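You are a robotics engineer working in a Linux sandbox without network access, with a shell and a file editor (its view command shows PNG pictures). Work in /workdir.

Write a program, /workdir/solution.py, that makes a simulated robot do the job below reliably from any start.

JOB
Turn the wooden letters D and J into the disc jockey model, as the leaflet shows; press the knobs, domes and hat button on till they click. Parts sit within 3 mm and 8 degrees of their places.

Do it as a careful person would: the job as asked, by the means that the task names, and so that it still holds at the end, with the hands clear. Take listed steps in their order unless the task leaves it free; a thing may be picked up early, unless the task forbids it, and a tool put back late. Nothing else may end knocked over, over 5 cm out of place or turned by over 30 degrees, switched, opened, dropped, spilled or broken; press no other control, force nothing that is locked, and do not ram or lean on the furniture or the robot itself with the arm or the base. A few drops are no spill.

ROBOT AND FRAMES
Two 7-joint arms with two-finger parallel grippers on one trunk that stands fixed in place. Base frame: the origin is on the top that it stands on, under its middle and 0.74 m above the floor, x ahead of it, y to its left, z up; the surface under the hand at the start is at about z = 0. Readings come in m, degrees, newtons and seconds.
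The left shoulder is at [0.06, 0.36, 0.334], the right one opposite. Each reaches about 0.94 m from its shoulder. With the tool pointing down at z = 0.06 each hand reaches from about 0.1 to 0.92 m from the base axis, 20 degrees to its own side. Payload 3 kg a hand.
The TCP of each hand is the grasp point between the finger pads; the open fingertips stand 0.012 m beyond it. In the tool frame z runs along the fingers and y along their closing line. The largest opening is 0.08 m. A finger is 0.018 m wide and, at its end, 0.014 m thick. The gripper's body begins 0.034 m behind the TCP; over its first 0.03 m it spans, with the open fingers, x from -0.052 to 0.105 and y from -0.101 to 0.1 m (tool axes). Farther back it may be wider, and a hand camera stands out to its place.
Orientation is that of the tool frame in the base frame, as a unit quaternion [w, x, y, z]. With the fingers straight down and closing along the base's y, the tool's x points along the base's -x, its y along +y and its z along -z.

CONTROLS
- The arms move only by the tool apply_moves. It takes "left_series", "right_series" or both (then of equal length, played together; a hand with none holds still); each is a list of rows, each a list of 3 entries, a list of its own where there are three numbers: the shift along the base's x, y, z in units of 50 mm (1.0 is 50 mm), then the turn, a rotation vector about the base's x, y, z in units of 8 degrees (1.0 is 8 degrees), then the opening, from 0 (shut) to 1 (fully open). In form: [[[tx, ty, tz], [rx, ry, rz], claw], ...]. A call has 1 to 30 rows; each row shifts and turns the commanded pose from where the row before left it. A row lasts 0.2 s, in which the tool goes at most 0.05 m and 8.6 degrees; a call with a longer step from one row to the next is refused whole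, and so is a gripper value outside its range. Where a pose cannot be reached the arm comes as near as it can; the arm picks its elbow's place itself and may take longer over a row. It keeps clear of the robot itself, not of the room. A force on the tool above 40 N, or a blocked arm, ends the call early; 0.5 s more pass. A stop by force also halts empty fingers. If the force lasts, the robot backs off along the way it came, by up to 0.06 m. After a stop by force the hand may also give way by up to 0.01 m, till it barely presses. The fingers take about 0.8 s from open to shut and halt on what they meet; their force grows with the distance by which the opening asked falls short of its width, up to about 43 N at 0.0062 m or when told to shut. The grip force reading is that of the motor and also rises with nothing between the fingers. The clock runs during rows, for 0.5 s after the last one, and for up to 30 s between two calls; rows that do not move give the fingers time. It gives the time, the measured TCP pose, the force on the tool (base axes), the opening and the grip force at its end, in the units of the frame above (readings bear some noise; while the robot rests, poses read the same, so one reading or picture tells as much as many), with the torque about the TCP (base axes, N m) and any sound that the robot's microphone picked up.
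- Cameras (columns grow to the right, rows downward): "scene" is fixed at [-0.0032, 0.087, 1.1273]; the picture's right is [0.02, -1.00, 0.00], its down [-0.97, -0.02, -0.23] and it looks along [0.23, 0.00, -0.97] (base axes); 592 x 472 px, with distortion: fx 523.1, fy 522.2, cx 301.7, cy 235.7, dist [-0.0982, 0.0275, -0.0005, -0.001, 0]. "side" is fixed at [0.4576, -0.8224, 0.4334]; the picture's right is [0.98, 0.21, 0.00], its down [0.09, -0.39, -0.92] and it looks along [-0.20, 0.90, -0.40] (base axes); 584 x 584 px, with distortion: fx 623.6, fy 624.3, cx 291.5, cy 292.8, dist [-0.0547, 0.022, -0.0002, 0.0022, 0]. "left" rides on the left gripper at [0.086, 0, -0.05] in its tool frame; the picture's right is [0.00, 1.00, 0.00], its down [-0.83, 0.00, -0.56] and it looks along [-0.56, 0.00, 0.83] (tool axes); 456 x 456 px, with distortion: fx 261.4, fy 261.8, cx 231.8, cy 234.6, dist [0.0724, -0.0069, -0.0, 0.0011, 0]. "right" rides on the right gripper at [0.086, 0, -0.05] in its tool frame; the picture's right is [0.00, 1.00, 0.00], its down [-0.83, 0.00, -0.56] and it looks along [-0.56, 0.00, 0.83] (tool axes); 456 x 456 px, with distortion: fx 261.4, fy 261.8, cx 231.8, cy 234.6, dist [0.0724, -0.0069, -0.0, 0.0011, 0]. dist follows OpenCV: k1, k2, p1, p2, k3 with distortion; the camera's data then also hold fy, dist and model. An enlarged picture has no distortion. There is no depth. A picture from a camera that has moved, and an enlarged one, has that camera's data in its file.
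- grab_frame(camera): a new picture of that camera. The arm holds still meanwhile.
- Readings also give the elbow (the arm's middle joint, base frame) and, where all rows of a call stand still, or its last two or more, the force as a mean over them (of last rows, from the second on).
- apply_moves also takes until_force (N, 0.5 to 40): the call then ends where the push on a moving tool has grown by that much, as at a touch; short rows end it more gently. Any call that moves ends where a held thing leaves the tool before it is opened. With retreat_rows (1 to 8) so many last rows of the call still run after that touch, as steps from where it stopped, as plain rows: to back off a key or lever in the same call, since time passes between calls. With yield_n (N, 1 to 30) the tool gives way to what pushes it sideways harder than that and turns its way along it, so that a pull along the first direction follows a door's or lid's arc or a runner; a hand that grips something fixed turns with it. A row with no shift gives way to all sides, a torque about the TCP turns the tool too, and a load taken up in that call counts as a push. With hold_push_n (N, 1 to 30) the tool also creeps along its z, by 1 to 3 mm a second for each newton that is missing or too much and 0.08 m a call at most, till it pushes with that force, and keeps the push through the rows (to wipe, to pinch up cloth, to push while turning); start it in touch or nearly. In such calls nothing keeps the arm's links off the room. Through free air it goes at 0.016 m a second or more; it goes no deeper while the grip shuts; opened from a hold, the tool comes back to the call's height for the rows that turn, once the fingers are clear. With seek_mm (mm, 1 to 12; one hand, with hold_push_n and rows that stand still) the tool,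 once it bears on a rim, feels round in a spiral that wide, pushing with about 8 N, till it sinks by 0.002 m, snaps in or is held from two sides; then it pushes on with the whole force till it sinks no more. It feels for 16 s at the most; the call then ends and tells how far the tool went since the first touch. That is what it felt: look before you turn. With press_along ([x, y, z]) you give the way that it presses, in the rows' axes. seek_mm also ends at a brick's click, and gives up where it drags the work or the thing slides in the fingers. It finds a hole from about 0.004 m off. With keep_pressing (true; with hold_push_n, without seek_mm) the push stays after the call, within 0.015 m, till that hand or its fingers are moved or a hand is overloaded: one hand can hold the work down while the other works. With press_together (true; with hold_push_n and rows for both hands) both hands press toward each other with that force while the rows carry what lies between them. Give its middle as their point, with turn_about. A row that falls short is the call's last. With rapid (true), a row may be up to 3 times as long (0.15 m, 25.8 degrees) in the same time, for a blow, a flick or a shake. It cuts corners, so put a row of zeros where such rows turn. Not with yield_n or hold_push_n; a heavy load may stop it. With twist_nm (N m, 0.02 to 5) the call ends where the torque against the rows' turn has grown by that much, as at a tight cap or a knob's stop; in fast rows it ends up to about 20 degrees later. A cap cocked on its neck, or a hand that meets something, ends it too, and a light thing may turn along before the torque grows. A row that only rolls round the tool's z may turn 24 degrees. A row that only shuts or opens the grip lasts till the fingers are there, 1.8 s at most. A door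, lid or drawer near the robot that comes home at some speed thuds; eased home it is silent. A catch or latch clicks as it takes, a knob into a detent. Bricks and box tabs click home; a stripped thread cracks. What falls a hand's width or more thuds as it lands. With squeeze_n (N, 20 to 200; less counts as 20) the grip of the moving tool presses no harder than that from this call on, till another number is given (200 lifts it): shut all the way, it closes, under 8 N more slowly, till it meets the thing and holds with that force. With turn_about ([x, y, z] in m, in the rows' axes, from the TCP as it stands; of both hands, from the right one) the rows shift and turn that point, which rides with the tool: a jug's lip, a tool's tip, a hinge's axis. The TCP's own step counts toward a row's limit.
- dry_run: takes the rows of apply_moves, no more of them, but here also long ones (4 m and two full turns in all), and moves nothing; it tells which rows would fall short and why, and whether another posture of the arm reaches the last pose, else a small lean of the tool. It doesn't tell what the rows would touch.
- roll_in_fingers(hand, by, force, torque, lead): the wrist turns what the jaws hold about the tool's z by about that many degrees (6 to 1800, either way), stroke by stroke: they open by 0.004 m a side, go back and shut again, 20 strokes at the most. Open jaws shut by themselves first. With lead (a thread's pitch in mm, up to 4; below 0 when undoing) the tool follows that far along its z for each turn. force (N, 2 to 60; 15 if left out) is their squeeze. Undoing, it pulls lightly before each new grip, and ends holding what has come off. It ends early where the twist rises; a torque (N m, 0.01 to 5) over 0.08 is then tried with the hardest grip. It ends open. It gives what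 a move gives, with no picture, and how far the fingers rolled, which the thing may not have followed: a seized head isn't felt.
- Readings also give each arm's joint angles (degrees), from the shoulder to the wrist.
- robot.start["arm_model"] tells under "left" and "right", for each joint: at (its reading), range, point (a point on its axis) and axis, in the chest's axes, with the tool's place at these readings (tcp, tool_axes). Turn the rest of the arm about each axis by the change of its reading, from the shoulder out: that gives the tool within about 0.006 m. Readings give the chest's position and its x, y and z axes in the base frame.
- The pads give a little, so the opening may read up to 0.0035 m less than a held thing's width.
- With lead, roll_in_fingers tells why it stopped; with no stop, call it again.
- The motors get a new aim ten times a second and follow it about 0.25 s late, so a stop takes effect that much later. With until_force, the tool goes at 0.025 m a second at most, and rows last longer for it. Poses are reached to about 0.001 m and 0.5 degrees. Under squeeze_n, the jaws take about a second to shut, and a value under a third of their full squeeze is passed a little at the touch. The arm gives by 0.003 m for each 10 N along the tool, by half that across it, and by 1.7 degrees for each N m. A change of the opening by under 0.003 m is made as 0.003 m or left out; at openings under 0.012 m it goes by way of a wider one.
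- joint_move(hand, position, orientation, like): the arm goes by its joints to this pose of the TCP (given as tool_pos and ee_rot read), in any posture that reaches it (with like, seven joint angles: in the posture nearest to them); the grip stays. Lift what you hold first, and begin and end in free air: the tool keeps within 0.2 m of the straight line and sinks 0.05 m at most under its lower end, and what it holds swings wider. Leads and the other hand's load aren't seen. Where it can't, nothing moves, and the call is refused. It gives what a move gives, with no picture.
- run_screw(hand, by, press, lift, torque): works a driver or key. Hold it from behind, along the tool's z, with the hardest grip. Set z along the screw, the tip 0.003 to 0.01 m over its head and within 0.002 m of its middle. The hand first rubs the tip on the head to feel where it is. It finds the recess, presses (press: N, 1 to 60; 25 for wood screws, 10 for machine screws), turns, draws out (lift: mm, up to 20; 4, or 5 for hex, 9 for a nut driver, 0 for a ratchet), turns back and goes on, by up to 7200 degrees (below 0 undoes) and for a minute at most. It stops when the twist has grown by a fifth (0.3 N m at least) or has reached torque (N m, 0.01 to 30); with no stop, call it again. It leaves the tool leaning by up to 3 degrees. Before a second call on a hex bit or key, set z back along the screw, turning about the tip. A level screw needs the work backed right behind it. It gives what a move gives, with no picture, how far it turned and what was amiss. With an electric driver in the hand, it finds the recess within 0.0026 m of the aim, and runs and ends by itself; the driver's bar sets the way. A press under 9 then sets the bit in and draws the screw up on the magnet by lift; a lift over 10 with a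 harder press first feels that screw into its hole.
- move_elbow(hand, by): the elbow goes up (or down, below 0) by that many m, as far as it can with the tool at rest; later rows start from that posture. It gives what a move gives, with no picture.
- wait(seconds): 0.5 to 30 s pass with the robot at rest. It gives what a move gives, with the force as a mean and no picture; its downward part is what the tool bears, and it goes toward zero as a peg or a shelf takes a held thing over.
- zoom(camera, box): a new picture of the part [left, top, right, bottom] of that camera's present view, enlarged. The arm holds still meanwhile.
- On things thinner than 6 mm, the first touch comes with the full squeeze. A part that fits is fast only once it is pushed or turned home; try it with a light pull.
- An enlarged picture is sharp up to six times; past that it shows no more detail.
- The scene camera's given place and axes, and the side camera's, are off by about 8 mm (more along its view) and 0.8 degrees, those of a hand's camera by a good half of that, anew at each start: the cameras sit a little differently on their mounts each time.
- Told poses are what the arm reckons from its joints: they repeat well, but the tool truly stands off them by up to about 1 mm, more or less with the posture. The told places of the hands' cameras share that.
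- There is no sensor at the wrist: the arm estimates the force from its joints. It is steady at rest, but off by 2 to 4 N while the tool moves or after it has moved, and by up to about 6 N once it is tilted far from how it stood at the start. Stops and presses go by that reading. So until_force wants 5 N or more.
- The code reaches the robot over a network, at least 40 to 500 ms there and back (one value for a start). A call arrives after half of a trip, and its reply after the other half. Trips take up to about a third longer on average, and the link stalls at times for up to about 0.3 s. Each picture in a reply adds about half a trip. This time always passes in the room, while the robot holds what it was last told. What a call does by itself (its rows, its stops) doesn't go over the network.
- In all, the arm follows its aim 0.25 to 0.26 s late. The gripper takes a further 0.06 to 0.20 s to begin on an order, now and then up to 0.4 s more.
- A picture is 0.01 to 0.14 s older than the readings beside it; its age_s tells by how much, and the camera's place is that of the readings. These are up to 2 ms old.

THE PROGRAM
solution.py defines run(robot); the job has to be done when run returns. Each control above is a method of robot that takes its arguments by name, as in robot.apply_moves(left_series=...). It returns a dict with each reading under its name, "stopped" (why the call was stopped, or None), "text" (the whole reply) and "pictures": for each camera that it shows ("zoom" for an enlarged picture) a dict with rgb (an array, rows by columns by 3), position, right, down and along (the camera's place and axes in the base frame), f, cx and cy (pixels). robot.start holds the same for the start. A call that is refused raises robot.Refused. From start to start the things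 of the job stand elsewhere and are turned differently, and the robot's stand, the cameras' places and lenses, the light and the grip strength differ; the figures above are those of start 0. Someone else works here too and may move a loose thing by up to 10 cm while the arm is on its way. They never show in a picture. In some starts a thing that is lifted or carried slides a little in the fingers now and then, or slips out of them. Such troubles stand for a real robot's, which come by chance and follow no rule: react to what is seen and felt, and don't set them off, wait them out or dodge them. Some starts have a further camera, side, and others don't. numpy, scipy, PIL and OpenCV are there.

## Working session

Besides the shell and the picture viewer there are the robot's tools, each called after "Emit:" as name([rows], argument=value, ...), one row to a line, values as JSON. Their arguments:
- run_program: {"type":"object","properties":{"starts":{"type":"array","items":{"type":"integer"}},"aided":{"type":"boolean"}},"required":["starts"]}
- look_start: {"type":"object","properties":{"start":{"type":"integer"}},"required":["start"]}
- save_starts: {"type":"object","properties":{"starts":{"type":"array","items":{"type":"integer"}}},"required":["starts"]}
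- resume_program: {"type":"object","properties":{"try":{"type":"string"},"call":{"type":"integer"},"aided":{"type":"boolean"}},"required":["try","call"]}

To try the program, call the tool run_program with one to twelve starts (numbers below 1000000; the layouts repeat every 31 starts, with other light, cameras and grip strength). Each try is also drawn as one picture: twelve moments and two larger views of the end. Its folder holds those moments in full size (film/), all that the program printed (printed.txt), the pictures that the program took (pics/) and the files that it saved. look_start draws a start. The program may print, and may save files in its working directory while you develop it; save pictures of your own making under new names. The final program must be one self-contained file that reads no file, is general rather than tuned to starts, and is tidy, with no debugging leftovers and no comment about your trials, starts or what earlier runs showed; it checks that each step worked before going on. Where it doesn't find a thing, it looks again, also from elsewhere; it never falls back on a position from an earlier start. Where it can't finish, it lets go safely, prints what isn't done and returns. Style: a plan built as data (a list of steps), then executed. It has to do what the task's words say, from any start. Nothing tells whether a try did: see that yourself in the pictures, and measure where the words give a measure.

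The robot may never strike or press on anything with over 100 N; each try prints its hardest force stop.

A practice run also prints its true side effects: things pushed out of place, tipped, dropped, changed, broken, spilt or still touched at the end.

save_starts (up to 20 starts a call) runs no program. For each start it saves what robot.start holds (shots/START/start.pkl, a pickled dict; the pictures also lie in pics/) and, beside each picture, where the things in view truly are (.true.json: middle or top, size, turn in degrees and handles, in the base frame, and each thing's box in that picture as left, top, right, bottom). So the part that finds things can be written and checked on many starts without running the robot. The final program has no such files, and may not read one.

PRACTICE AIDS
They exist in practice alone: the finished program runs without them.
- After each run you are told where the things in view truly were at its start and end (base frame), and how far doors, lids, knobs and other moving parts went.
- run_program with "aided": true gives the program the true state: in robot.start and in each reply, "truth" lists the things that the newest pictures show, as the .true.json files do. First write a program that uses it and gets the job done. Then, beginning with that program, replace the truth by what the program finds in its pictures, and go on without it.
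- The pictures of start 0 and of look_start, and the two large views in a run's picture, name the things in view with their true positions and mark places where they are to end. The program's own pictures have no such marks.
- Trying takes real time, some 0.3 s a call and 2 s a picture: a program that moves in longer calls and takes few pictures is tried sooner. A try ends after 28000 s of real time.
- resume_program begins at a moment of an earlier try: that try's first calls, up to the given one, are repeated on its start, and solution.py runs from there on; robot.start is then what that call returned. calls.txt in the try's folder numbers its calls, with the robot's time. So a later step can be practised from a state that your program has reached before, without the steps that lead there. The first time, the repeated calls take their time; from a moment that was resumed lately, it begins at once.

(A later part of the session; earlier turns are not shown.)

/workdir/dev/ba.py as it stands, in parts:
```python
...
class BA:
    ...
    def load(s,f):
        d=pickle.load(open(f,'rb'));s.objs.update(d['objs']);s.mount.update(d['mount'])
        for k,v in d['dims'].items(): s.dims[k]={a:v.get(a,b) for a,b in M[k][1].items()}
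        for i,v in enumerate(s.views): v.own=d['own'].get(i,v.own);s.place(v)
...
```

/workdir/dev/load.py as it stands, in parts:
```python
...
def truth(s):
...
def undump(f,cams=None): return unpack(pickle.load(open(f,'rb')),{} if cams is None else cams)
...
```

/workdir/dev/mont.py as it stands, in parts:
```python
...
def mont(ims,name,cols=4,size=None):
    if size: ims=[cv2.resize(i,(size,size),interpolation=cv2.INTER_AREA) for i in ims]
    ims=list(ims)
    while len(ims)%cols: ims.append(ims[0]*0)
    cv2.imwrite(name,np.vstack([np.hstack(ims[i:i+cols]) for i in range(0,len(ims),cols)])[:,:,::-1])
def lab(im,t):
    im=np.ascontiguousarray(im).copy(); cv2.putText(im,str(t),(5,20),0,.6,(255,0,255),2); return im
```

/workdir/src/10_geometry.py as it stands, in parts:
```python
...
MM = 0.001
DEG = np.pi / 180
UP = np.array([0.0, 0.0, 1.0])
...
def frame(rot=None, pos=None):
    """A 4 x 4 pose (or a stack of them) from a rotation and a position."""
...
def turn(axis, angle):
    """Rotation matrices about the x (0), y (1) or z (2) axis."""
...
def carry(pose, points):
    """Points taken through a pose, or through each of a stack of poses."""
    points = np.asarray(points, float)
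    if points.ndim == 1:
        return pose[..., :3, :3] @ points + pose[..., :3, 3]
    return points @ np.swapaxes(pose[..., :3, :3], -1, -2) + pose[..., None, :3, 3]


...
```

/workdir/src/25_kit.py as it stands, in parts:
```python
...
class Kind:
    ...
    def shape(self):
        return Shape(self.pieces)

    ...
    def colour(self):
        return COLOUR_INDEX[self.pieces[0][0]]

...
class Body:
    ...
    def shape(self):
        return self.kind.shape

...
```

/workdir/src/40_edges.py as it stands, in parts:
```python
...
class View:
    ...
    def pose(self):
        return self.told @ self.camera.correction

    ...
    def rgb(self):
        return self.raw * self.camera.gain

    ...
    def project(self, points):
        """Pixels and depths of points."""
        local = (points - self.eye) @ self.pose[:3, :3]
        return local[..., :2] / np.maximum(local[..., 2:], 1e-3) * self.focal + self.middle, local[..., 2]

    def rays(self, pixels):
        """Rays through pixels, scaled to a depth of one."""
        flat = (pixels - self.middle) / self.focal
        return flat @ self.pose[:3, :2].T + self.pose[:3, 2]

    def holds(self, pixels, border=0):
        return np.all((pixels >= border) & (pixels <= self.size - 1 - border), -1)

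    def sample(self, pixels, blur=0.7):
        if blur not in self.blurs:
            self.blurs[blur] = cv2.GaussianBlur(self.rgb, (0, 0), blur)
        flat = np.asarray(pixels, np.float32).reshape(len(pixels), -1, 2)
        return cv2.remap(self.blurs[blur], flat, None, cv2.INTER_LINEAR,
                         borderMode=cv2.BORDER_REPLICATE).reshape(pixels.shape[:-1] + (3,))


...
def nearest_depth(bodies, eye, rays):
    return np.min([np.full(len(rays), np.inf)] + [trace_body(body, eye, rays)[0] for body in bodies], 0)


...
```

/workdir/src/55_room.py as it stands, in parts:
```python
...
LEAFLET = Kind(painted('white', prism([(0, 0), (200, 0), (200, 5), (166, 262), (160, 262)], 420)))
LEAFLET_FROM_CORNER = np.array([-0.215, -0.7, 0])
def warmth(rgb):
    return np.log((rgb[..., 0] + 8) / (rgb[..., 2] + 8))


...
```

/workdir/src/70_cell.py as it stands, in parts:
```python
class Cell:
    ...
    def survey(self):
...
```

```bash
cd /workdir
cat dev/mont.py; cat > tmp/s1.py <<'E'
import sys;sys.path.insert(0,'dev')
from load import *
d=undump(f'runs/009_start{sys.argv[1]}/survey.pkl');V=d['views']
ims=[]
for k in range(0,len(V),4):
    t=[v.raw for v in V[k:k+4]]
    ims.append(cv2.resize(np.vstack([np.hstack([t[0],t[2]]),np.hstack([t[1],t[3]])]),(480,480),interpolation=cv2.INTER_AREA))
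    print(V[k].eye,V[k].pose[:3,2],V[k].focal)
cv2.imwrite('tmp/a.png',np.vstack([np.hstack(ims[:4]),np.hstack(ims[4:])])[...,::-1])
E
python tmp/s1.py 0
```

```text
import cv2,numpy as np,pickle
def mont(ims,name,cols=4,size=None):
    if size: ims=[cv2.resize(i,(size,size),interpolation=cv2.INTER_AREA) for i in ims]
    ims=list(ims)
    while len(ims)%cols: ims.append(ims[0]*0)
    cv2.imwrite(name,np.vstack([np.hstack(ims[i:i+cols]) for i in range(0,len(ims),cols)])[:,:,::-1])
def lab(im,t):
    im=np.ascontiguousarray(im).copy(); cv2.putText(im,str(t),(5,20),0,.6,(255,0,255),2); return im
[0.203 0.229 0.418] [ 0.197 -0.06  -0.979] [547. 547.]
[0.455 0.231 0.419] [-0.324 -0.177 -0.93 ] [547. 547.]
[0.496 0.538 0.418] [-0.233 -0.077 -0.969] [547. 547.]
[0.263 0.568 0.417] [ 0.122 -0.056 -0.991] [547. 547.]
[ 0.198 -0.091  0.417] [ 0.201  0.062 -0.978] [547. 547.]
[ 0.463 -0.087  0.417] [-0.325  0.177 -0.929] [547. 547.]
[ 0.5   -0.4    0.417] [-0.216  0.084 -0.973] [547. 547.]
[ 0.258 -0.43   0.417] [ 0.126  0.062 -0.99 ] [547. 547.]
```

View /workdir/tmp/a.png

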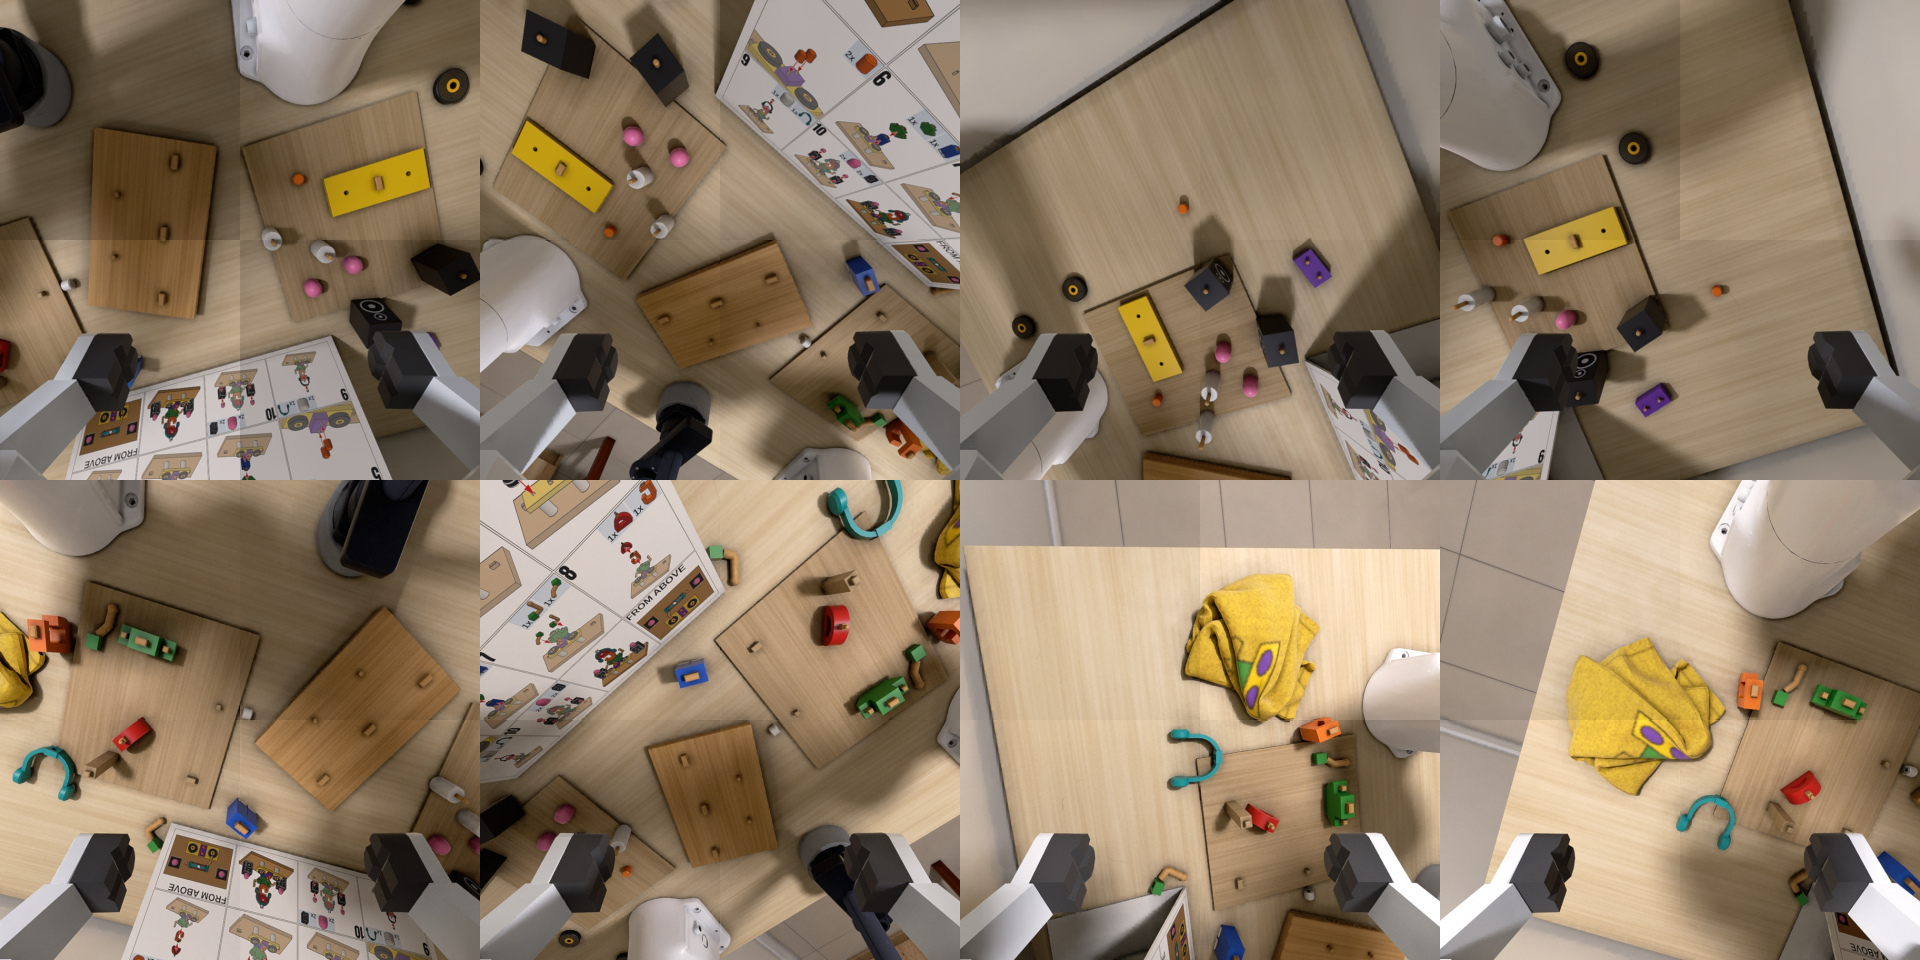

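```bash
cd /workdir; cat > tmp/s2.py <<'E'
import sys;sys.path.insert(0,'dev')
from load import *
import time
def tablepts(c):
    g=np.stack(np.meshgrid(np.arange(-.75,-.03,.01),np.arange(-1.35,-.03,.01),[0]),-1).reshape(-1,3)+c
    return g
H=[]
for s in (0,19,8,22,3,7):
    d=undump(f'runs/009_start{s}/survey.pkl');V=d['views'];g=tablepts(d['corner'])
    for cam in (V[0].camera,V[-1].camera):
        L=[];per=[]
        for v in V:
            if v.camera is cam:
                p,z=v.project(g);ok=v.holds(p)&(z>0);ok[ok]=nearest_depth(v.riders+[Body(LEAFLET,frame(pos=d['corner']+LEAFLET_FROM_CORNER))],v.eye,v.rays(p[ok]))>9
                if ok.sum()<50: continue
                c=v.sample(p[ok][:,None])[:,0];c=c[(c.max(1)<245)&(c.max(1)>90)];l=np.log(c[:,:2]/c[:,1:]);L.append(l);per.append(np.median(l,0))
        L=np.vstack(L);print(s,np.percentile(L,[15,30,50,70],axis=0).T.round(2).tolist(),np.std(per,0), [int(v.raw.mean()) for v in V if v.camera is cam][:8])
        # finger white
        W=[]
        for v in V:
            if v.camera is cam:
                for f in v.riders[:2]:
                    p,z=v.project(carry(f.pose,np.array([[11,20,-22],[10,17,-16]])*MM));ok=v.holds(p)
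                    if ok.any(): W.append(v.sample(p[ok][:,None],2)[:,0])
        W=np.vstack(W);W=W[W.max(1)<245];print('    white',np.median(np.log(W[:,:2]/W[:,1:]),0),np.median(W,0))
E
python tmp/s2.py
```

```text
0 [[0.12, 0.13, 0.15, 0.18], [0.17, 0.2, 0.22, 0.28]] [0.016 0.03 ] [67, 119, 113, 103, 103, 97, 144, 98]
    white [0.027 0.033] [107.323 104.916 101.643]
0 [[0.11, 0.13, 0.17, 0.2], [0.17, 0.2, 0.25, 0.31]] [0.031 0.048] [112, 146, 83, 103, 163, 97, 135, 101]
    white [0.047 0.042] [115.318 108.974 103.028]
19 [[0.14, 0.15, 0.18, 0.2], [0.23, 0.25, 0.3, 0.36]] [0.019 0.042] [99, 120, 87, 103, 88, 101, 140, 98]
    white [0.041 0.055] [121.989 116.522 109.274]
19 [[0.11, 0.12, 0.14, 0.19], [0.19, 0.21, 0.23, 0.29]] [0.031 0.187] [141, 132, 103, 112, 128, 140, 125, 135]
    white [0.05  0.066] [120.151 113.027 104.088]
8 [[0.08, 0.08, 0.09, 0.12], [0.2, 0.22, 0.25, 0.3]] [0.014 0.028] [114, 143, 122, 114, 140, 121, 133, 126]
    white [-0.026  0.046] [134.912 140.005 134.456]
8 [[0.11, 0.13, 0.16, 0.19], [0.21, 0.23, 0.28, 0.34]] [0.026 0.043] [94, 127, 138, 113, 114, 123, 121, 113]
    white [0.039 0.066] [105.674 101.299  93.287]
22 [[0.1, 0.11, 0.12, 0.15], [0.15, 0.17, 0.2, 0.25]] [0.018 0.034] [82, 93, 77, 105, 81, 138, 89, 117]
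    white [ 0.    -0.012] [100.108  99.946 101.119]
22 [[0.05, 0.06, 0.09, 0.13], [0.11, 0.13, 0.15, 0.21]] [0.041 0.058] [156, 153, 110, 123, 150, 110, 144, 106]
    white [-0.013 -0.023] [111.162 112.191 112.561]
3 [[0.1, 0.11, 0.13, 0.15], [0.18, 0.19, 0.24, 0.28]] [0.017 0.035] [87, 99, 110, 119, 104, 96, 155, 106]
    white [0.002 0.021] [116.198 115.78  113.025]
3 [[0.1, 0.11, 0.15, 0.17], [0.14, 0.16, 0.22, 0.26]] [0.031 0.17 ] [139, 163, 120, 122, 176, 114, 161, 120]
    white [ 0.014 -0.015] [117.42  113.665 112.32 ]
7 [[0.05, 0.06, 0.07, 0.1], [0.15, 0.17, 0.2, 0.26]] [0.019 0.036] [91, 93, 87, 99, 80, 86, 120, 137]
    white [-0.049  0.006] [101.26  106.562 106.04 ]
7 [[0.11, 0.13, 0.15, 0.18], [0.17, 0.19, 0.23, 0.28]] [0.036 0.185] [157, 161, 105, 124, 164, 122, 169, 121]
    white [0.035 0.023] [119.505 115.326 111.995]
```

```bash
cd /workdir; cat >> dev/load.py <<'E'
def survey(s,run='009'):
    d=undump(f'{_d}/../runs/{run}_start{s}/survey.pkl');V=d['views']
    if run=='009':
      for cam in (V[0].camera,V[-1].camera):
        W=[]
        for v in V:
            if v.camera is cam:
                for f in v.riders[:2]:
                    p,z=v.project(carry(f.pose,np.array([[11,20,-22],[10,17,-16]])*MM));ok=v.holds(p)
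                    if ok.any(): W.append(v.sample(p[ok][:,None],2)[:,0])
        W=np.vstack(W);W=W[W.max(1)<245];w=np.median(W/W.mean(1,keepdims=True),0);cam.gain=(1/w).astype('f4')
      for v in V: v.blurs={}
    return d
E
cat > tmp/s3.py <<'E'
import sys;sys.path.insert(0,'dev')
from load import *
# hue/sat histograms near true things
rows={}
for s in (0,19,8,22,3,7):
    d=survey(s);T=truth(s)
    for name,ts in T.items():
        for t in ts:
            c=np.array(t['centre'])
            for v in d['views']:
                p,z=v.project(c)
                if v.holds(p,8) and nearest_depth(v.riders+[Body(LEAFLET,frame(pos=d['corner']+LEAFLET_FROM_CORNER))],v.eye,v.rays(p[None]))[0]>z:
                    r=int(.03*v.focal[0]/z);x,y=p.astype(int);rows.setdefault(name,[]).append((s,v.rgb[max(0,y-r):y+r,max(0,x-r):x+r].reshape(-1,3)))
ims=[]
for name,l in rows.items():
    px=np.vstack([a for s,a in l]).astype('f4');hsv=cv2.cvtColor(px[None],cv2.COLOR_RGB2HSV)[0]
    h=np.histogram2d(hsv[:,1],(hsv[:,0]+60)%360,bins=(50,180),range=((0,1),(0,360)))[0]
    im=cv2.resize((np.log1p(h)/np.log1p(h.max())*255).astype('u1'),(540,200),interpolation=0);im=cv2.applyColorMap(im,cv2.COLORMAP_TURBO)[...,::-1].copy()
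    for a in range(0,360,30): cv2.putText(im,str((a-60)%360),(int(a*1.5),198),0,.35,(255,255,255));im[-14:-10,int(a*1.5)]=255
    for a in range(0,10,2): im[a*20,::6]=255
    ims.append(lab(im,name))
mont(ims,'tmp/a.png',3)
E
python tmp/s3.py
```

```text
(no output)
```

View /workdir/tmp/a.png

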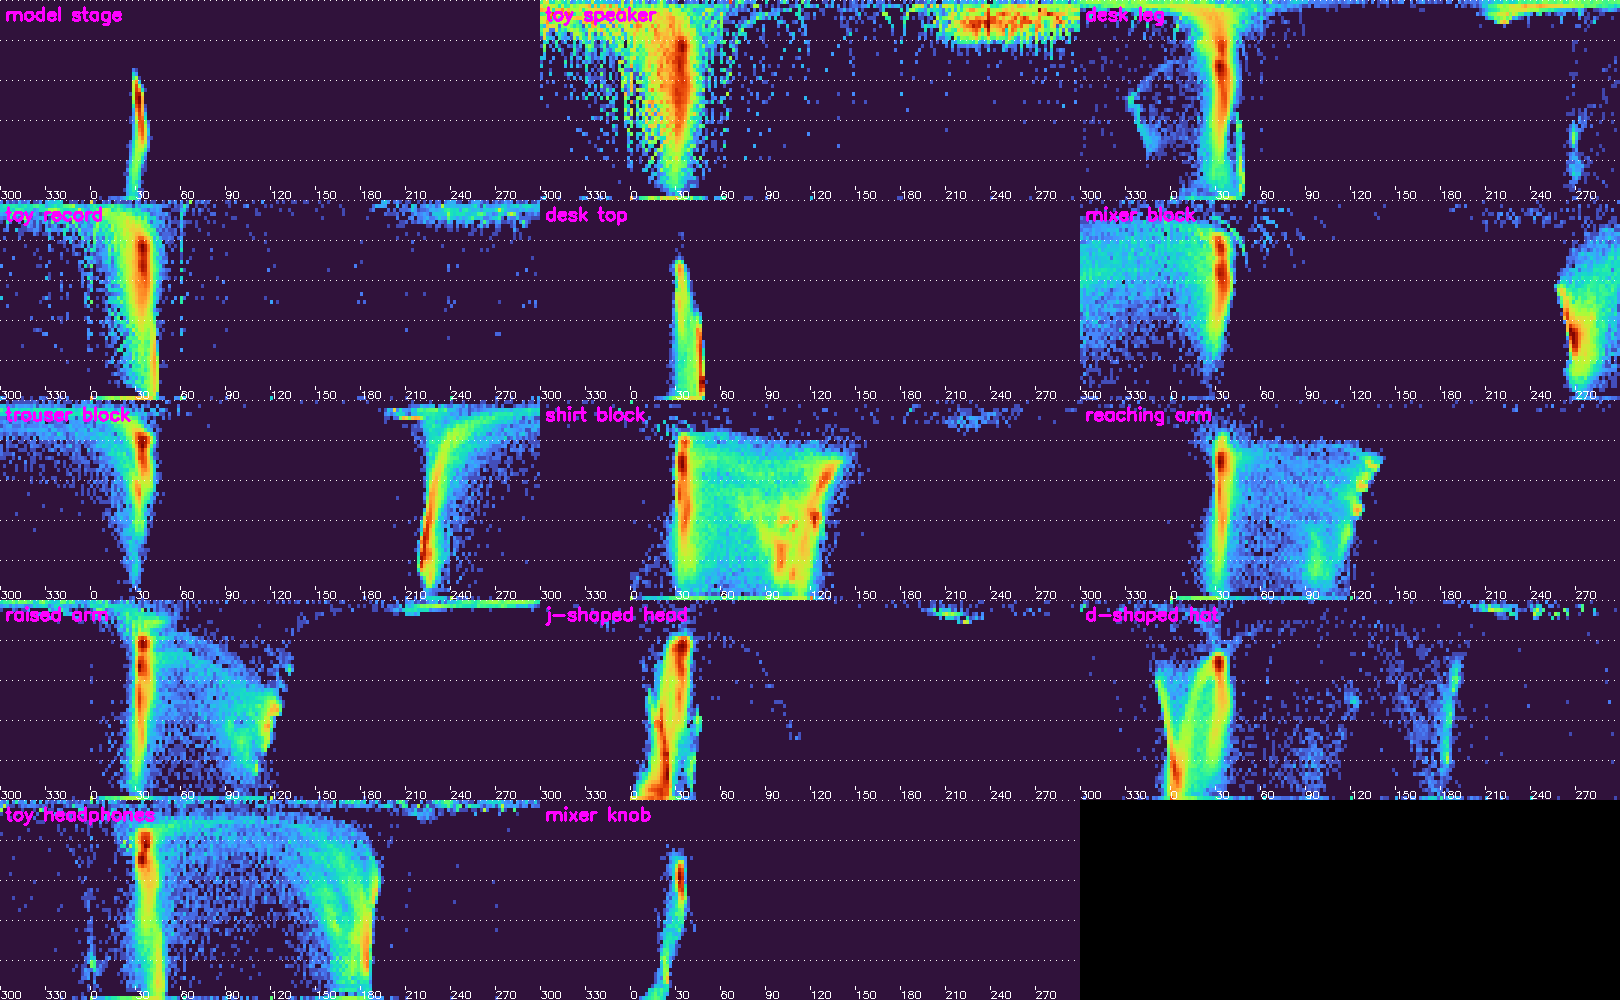

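```bash
cd /workdir; cat > src/15_colours.py <<'E'
# ----------------------------------------------------------------------------
# Colours
# ----------------------------------------------------------------------------

ANY_HUE = (-200, 560)
COLOURS = {  # ranges of hue, saturation and brightness
    'red': ((352, 368), (0.45, 1), (25, 999)), 'orange': ((12, 24), (0.5, 1), (45, 999)),
    'yellow': ((42, 58), (0.48, 1), (45, 999)), 'green': ((85, 140), (0.22, 1), (15, 999)),
    'teal': ((158, 195), (0.22, 1), (15, 999)), 'blue': ((212, 240), (0.36, 1), (20, 999)),
    'purple': ((258, 292), (0.3, 1), (20, 999)), 'pink': ((318, 346), (0.2, 0.75), (45, 999)),
    'white': (ANY_HUE, (0, 0.13), (100, 999)), 'black': (ANY_HUE, (0, 0.2), (0, 78)),
    'wood': ((27, 39), (0.38, 0.9), (30, 999)), 'grey': (ANY_HUE, (0, 0.25), (45, 200)),
    'hole': (ANY_HUE, (0, 1), (0, 999))}
COLOUR_INDEX = {name: i for i, name in enumerate(COLOURS)}
WOOD, HOLE, UNSEEN = COLOUR_INDEX['wood'], COLOUR_INDEX['hole'], len(COLOURS)
COLOUR_MIDDLES = np.mean(list(COLOURS.values()), -1).astype(np.float32)
COLOUR_SPANS = np.ptp(list(COLOURS.values()), axis=-1).astype(np.float32) / 2


def shades(rgb):
    """Hue, saturation and brightness; the saturation is damped in the dark, where it is mostly noise."""
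    hsv = cv2.cvtColor(np.asarray(rgb, np.float32).reshape(1, -1, 3), cv2.COLOR_RGB2HSV).reshape(np.shape(rgb))
    hsv[..., 1] *= hsv[..., 2] / (hsv[..., 2] + 14 + np.maximum(40 - hsv[..., 2], 0))
    return hsv


def likeness(hsv, colour, slack=1.0):
    """From 0 to 1, how well shades pass for a colour."""
    off, span = np.abs(hsv - COLOUR_MIDDLES[colour]), COLOUR_SPANS[colour]
    off[..., 0] = np.minimum(off[..., 0], np.abs(360 - off[..., 0]))
    out = np.maximum(off - span, 0)
    square = (out[..., 0] / (0.3 * span[..., 0])) ** 2 + (out[..., 1] / 0.045) ** 2 + (out[..., 2] / 10) ** 2
    return np.exp(-0.5 * square / slack ** 2)


def paint_labels(rgb):
    """The paint that each pixel shows; all that is none counts as wood."""
    hsv = shades(rgb)
    likes = [likeness(hsv, colour) for colour in range(WOOD)] + [np.full(hsv.shape[:-1], 0.6, np.float32)]
    return np.argmax(likes, 0).astype(np.uint8)


E
cat >> dev/load.py <<'E'
LPAL=np.array([(255,0,0),(255,130,0),(255,255,0),(0,200,0),(0,220,220),(0,0,255),(140,0,220),(255,130,200),(255,255,255),(0,0,0),(120,105,90),(128,128,128),(50,50,50),(60,60,90)],'u1')
E
cat > tmp/s4.py <<'E'
import sys;sys.path.insert(0,'dev')
from load import *
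ims=[]
for s,k in eval(sys.argv[1]):
    V=survey(s)['views'][4*k:4*k+4]
    for f in (lambda v:np.clip(v.rgb,0,255).astype('u1'),lambda v:LPAL[paint_labels(cv2.GaussianBlur(v.rgb,(0,0),.8))]):
        t=[f(v) for v in V];ims.append(cv2.resize(np.vstack([np.hstack([t[0],t[2]]),np.hstack([t[1],t[3]])]),(500,500),interpolation=cv2.INTER_AREA))
mont(ims,'tmp/a.png',4)
E
python tmp/s4.py "[(0,0),(0,5),(19,1),(8,3),(22,4),(7,2)]"
```

```text
(no output)
```

View /workdir/tmp/a.png

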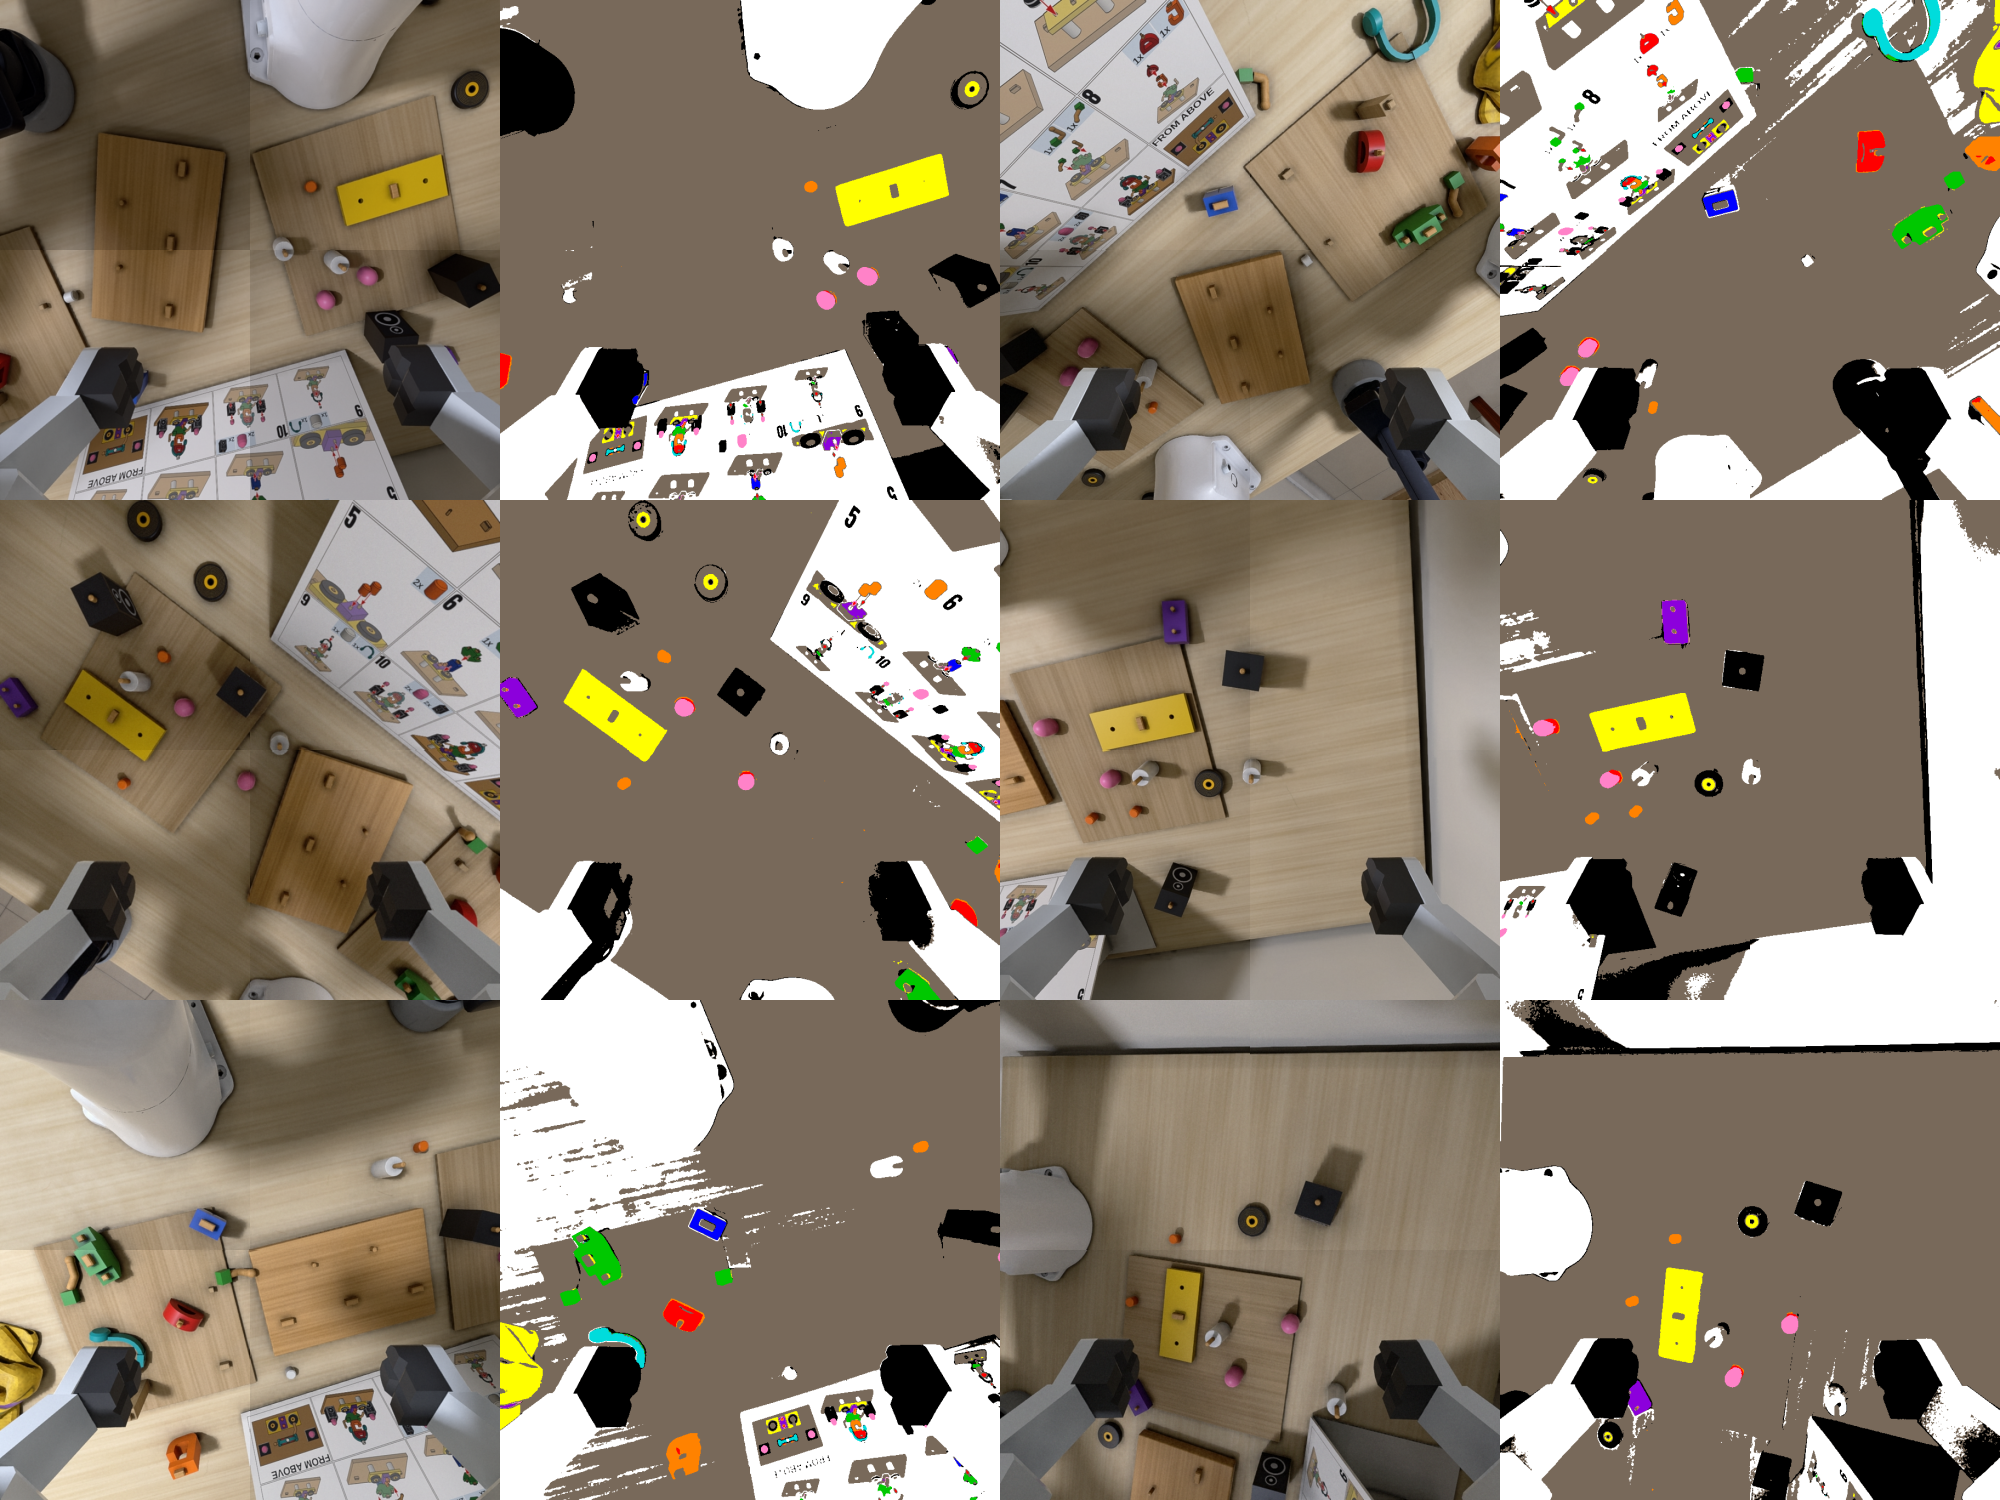

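```bash
cd /workdir; cat > tmp/s5.py <<'E'
import sys;sys.path.insert(0,'dev')
from load import *
ims=[]
for s in eval(sys.argv[1]):
    d=survey(s);c=d['corner'];res=.0015
    Xg,Yg=np.meshgrid(np.arange(.68,0.0,-res),np.arange(c[1]-.1,c[1]-1.25,-res),indexing='ij');G=np.stack([Xg,Yg,Xg*0+.006],-1)
    acc=np.zeros(G.shape);n=np.zeros(G.shape[:2])
    for v in d['views']:
        p,z=v.project(G);ok=v.holds(p)&(z>0);ok[ok]=nearest_depth(v.riders,v.eye,v.rays(p[ok]))>9
        ok=cv2.erode(ok.astype('u1'),np.ones((9,9)))
        acc+=v.sample(p)*ok[...,None];n+=ok
    ims.append(lab(np.clip(acc/np.maximum(n,1)[...,None]*1.15,0,255).astype('u1')[:450,:760],s))
mont(ims,'tmp/a.png',2)
E
python tmp/s5.py "(0,19,8,22,3,7)"
```

```text
(no output)
```

View /workdir/tmp/a.png

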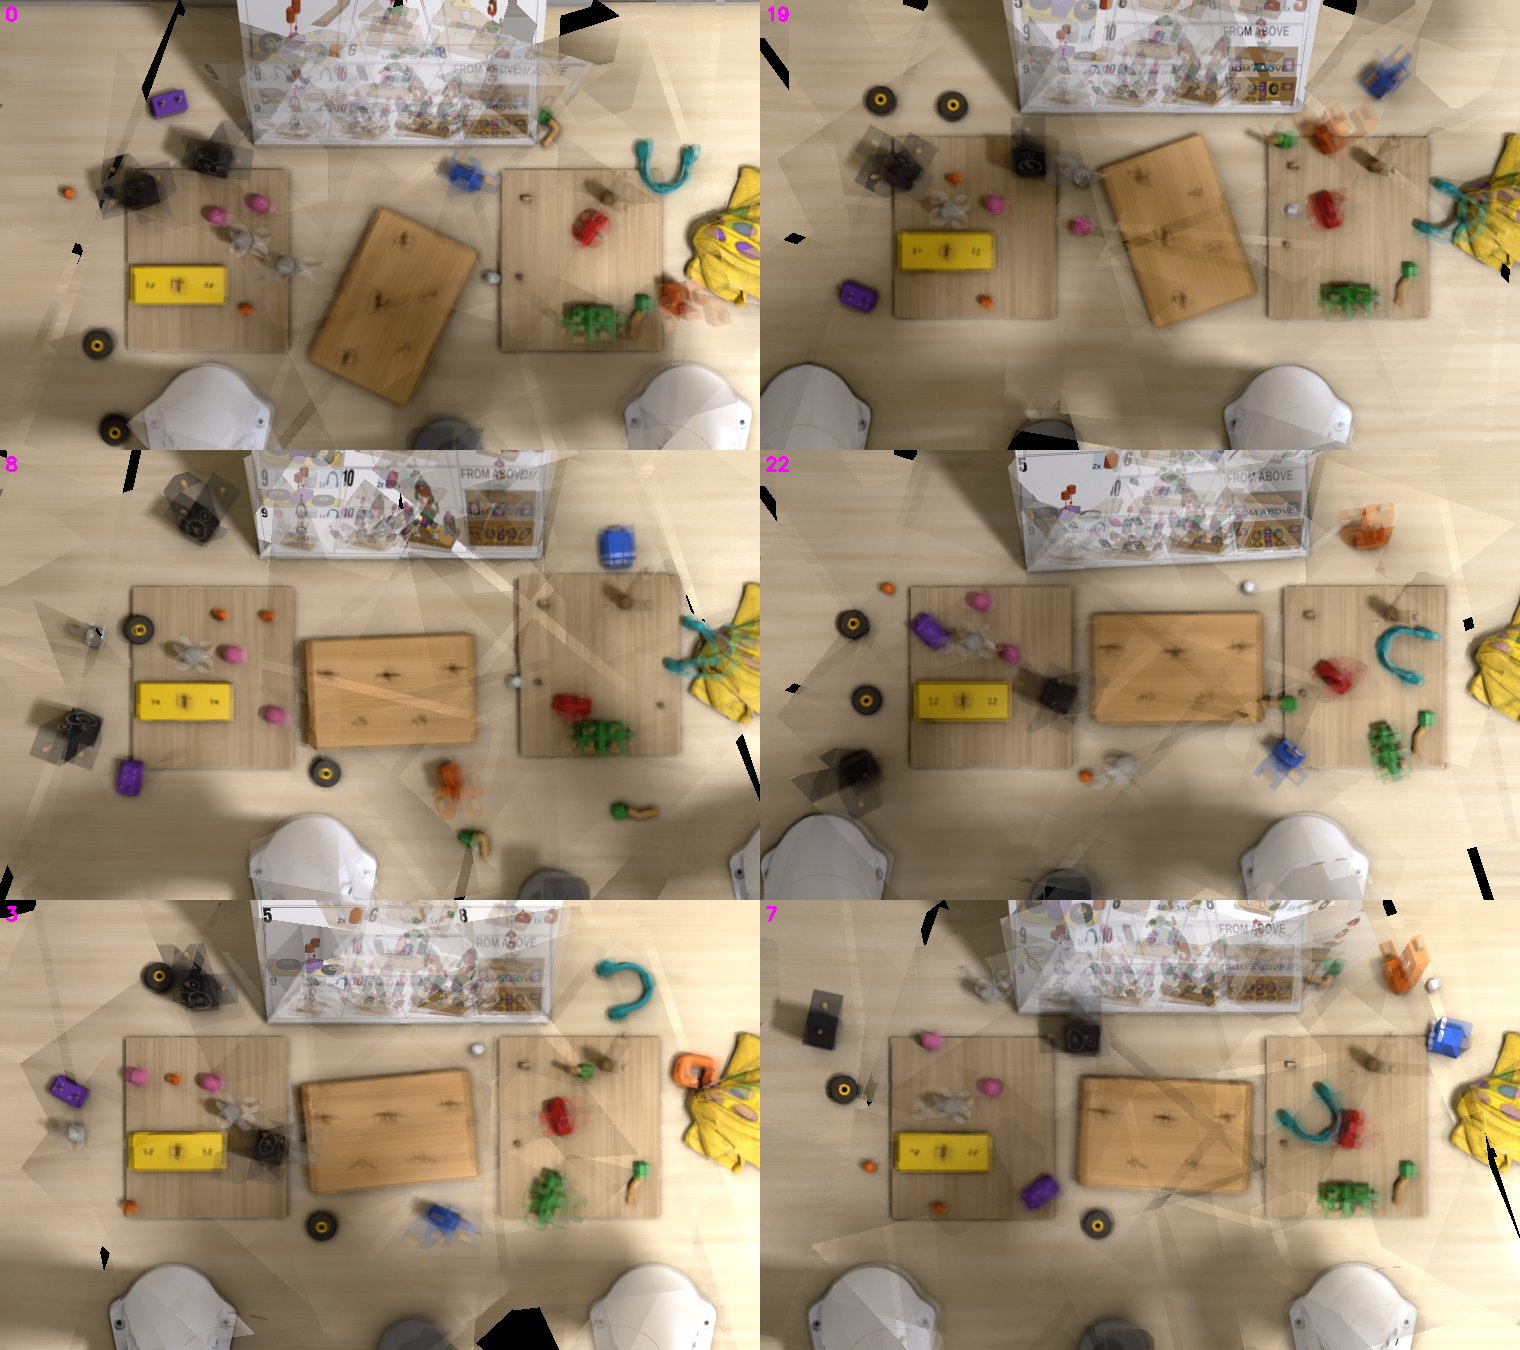

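```bash
cd /workdir; cat > tmp/s6.py <<'E'
import sys;sys.path.insert(0,'dev')
from load import *
import time
def slopes(views,z,grid):
    acc=np.zeros(grid.shape[:2]+(2,2));n=np.zeros(grid.shape[:2])
    for v in views:
        p,d=v.project(grid+z*UP);ok=v.holds(p)&(d>0);ok[ok]=nearest_depth(v.riders,v.eye,v.rays(p[ok]))>9
        rgb=v.sample(p,1.5);ok=cv2.erode(ok.astype('u1'),np.ones((5,5)))
        for k,f in enumerate((warmth(rgb),-np.log(rgb.mean(-1)+8))):
            acc[...,k,:]+=np.clip(np.stack(np.gradient(f),-1),-.05,.05)*ok[...,None]
        n+=ok
    return acc/np.maximum(n,1)[...,None,None]
def rect(sl,size,res):
    best=[]
    for a in np.arange(0,180,2)*DEG:
        R=turn(2,a)[:2,:2];K=np.zeros((131,131,2),'f4')
        for ax in (0,1):
            for s in (1,-1):
                t=np.arange(-size[1-ax]/2,size[1-ax]/2,res/2);p=np.outer(t,R[:,1-ax])+s*size[ax]/2*R[:,ax]
                np.add.at(K,tuple(np.round(p/res+65).astype(int).T),-s*R[:,ax])
        sc=sum(cv2.filter2D(sl[...,k].astype('f4'),-1,K[...,k],borderType=0) for k in (0,1))/np.abs(K).sum()
        best.append(sc)
    return np.array(best)
ims=[]
for s in eval(sys.argv[1]):
    d=survey(s);c=d['corner'];res=.003
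    G=np.stack(np.meshgrid(np.arange(0,c[0],res),np.arange(c[1]-1.4,c[1],res),[0],indexing='ij'),-1)[:,:,0]
    t=time.time()
    for z,size in ((.018,(.25,.16)),(.006,(.27,.24))):
        sl=slopes(d['views'],z,G)
        for k in (0,1):
            S=rect(sl[...,k,:],size,res);out=[]
            for i in range(4):
                a,x,y=np.unravel_index(S.argmax(),S.shape);out.append((int(a*2),*G[x,y,:2].round(3).tolist(),round(float(S.max())*1000,1)));S[:,max(0,x-40):x+40,max(0,y-40):y+40]=-1
            print(s,z,k,out)
    print(time.time()-t)
E
python tmp/s6.py "(0,19,8,22,3,7)"
```

```text
0 0.018 0 [(154, 0.225, 0.086, 24.4), (90, 0.342, -0.484, 20.0), (0, 0.483, -0.529, 17.9), (0, 0.351, 0.407, 17.8)]
0 0.018 1 [(0, 0.348, 0.407, 23.6), (152, 0.21, 0.077, 21.8), (0, 0.552, -0.223, 19.8), (90, 0.108, 0.608, 18.1)]
0 0.006 0 [(0, 0.291, 0.365, 28.6), (154, 0.201, 0.056, 22.5), (178, 0.291, -0.196, 22.2), (90, 0.558, -0.481, 18.7)]
0 0.006 1 [(154, 0.207, 0.056, 26.6), (0, 0.285, -0.193, 22.3), (0, 0.294, 0.368, 21.6), (90, 0.342, 0.053, 21.5)]
4.5874924659729
19 0.018 0 [(20, 0.336, -0.196, 23.6), (90, 0.396, -0.733, 21.2), (90, 0.603, -0.226, 18.8), (0, 0.447, 0.449, 18.2)]
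19 0.018 1 [(0, 0.342, 0.158, 20.4), (18, 0.333, -0.163, 20.0), (0, 0.351, -0.481, 19.6), (20, 0.345, -0.361, 18.2)]
19 0.006 0 [(0, 0.339, 0.113, 33.0), (0, 0.339, -0.448, 28.6), (0, 0.201, 0.113, 20.7), (20, 0.342, -0.229, 20.6)]
19 0.006 1 [(0, 0.333, 0.116, 26.2), (2, 0.339, -0.442, 25.0), (20, 0.345, -0.226, 23.2), (90, 0.393, -0.088, 19.0)]
4.701344966888428
8 0.018 0 [(92, 0.321, 0.257, 24.6), (90, 0.627, 0.575, 21.0), (92, 0.396, -0.337, 19.2), (90, 0.609, 0.173, 19.2)]
8 0.018 1 [(94, 0.645, 0.449, 23.5), (92, 0.327, 0.257, 21.7), (90, 0.63, 0.572, 21.5), (0, 0.357, -0.016, 19.6)]
8 0.006 0 [(0, 0.357, -0.07, 31.0), (0, 0.339, 0.512, 27.1), (92, 0.282, 0.242, 26.2), (0, 0.453, -0.349, 17.2)]
8 0.006 1 [(90, 0.321, 0.5, 23.9), (2, 0.351, -0.064, 23.4), (92, 0.288, 0.239, 22.3), (90, 0.609, 0.443, 18.3)]
4.671403884887695
22 0.018 0 [(90, 0.354, -0.169, 33.0), (90, 0.624, -0.499, 19.9), (0, 0.447, 0.452, 18.5), (90, 0.396, 0.116, 17.7)]
22 0.018 1 [(92, 0.36, -0.091, 23.0), (90, 0.354, 0.101, 22.2), (90, 0.147, 0.404, 22.0), (92, 0.603, -0.229, 21.6)]
22 0.006 0 [(0, 0.342, 0.113, 33.1), (92, 0.39, -0.166, 33.0), (0, 0.342, -0.451, 26.8), (0, 0.201, 0.113, 17.9)]
22 0.006 1 [(0, 0.345, -0.442, 28.6), (0, 0.345, 0.116, 27.5), (92, 0.387, -0.088, 21.6), (0, 0.309, 0.413, 20.9)]
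4.774769067764282
3 0.018 0 [(96, 0.336, 0.038, 25.4), (92, 0.393, -0.538, 18.6), (0, 0.342, -0.283, 18.3), (0, 0.339, 0.344, 18.1)]
3 0.018 1 [(96, 0.342, 0.05, 22.7), (90, 0.588, -0.097, 20.6), (0, 0.351, -0.283, 20.5), (90, 0.258, 0.311, 19.9)]
3 0.006 0 [(0, 0.342, -0.25, 34.6), (0, 0.339, 0.314, 33.6), (90, 0.375, 0.038, 27.0), (90, 0.378, -0.109, 18.3)]
3 0.006 1 [(0, 0.345, 0.317, 24.1), (96, 0.303, 0.032, 23.4), (0, 0.342, -0.244, 22.3), (0, 0.204, 0.314, 21.2)]
4.8476550579071045
7 0.018 0 [(86, 0.33, -0.064, 24.4), (90, 0.393, -0.637, 19.4), (0, 0.399, 0.257, 18.8), (90, 0.621, 0.5, 16.8)]
7 0.018 1 [(88, 0.339, -0.061, 23.2), (90, 0.603, -0.205, 20.9), (0, 0.351, -0.385, 20.1), (0, 0.396, 0.26, 19.1)]
7 0.006 0 [(0, 0.342, -0.349, 29.9), (0, 0.339, 0.215, 25.1), (178, 0.378, -0.07, 24.9), (0, 0.441, -0.649, 16.8)]
7 0.006 1 [(0, 0.342, -0.343, 26.6), (90, 0.393, -0.079, 24.7), (0, 0.333, 0.218, 22.4), (0, 0.201, 0.215, 18.9)]
4.982234001159668
```

```bash
cd /workdir; cat > tmp/s7.py <<'E'
import sys;sys.path.insert(0,'dev')
from load import *
B={0:[(0,.291,.365),(0,.291,-.196)],19:[(0,.339,.113),(0,.339,-.448)],8:[(0,.339,.512),(1,.357,-.07)],22:[(0,.342,.113),(0,.342,-.451)],3:[(0,.339,.314),(0,.342,-.25)],7:[(0,.339,.215),(0,.342,-.349)]}
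res=.0006;u=np.arange(.15,-.15,-res);ims=[]
D={s:survey(s) for s in B}
for k in (0,1):
  for z in (.006,.015):
    st=[]
    for s in B:
        if s==8 and k==1: continue
        a,x,y=B[s][k];x={0:.29}.get(s,.34);y=true_y=[{0:.402,19:.152,8:.552,22:.152,3:.352,7:.252}[s]+o for o in(-.04,-.6)][k]
        G=carry(frame(turn(2,a*DEG),[x,y,z]),np.stack(np.meshgrid(u,u,[0],indexing='ij'),-1).reshape(-1,3)).reshape(len(u),len(u),3)
        for v in D[s]['views']:
            p,d=v.project(G);ok=v.holds(p)&(d>0)
            if ok.mean()<.05: continue
            rgb=v.sample(p);g=rgb/np.maximum(cv2.medianBlur(rgb.mean(-1).clip(0,255).astype('u1'),61),20)[...,None]*140;g[~ok]=np.nan;st.append(g[::1].astype('f2'))
    st=np.array(st);m=np.concatenate([np.nanmedian(c.astype('f4'),0) for c in np.array_split(st,10,1)]);im=np.clip((m-140)*2.2+140,0,255).astype('u1')
    for t in range(-150,151,50): cv2.putText(im,str(-t),(int((t+150)/.6)-8,12),0,.4,(255,0,0));cv2.putText(im,str(-t),(0,int((t+150)/.6)+4),0,.4,(255,0,0))
    ims.append(im)
mont(ims,'tmp/a.png',2)
E
python tmp/s7.py 2>/dev/null
```

```text
(no output)
```

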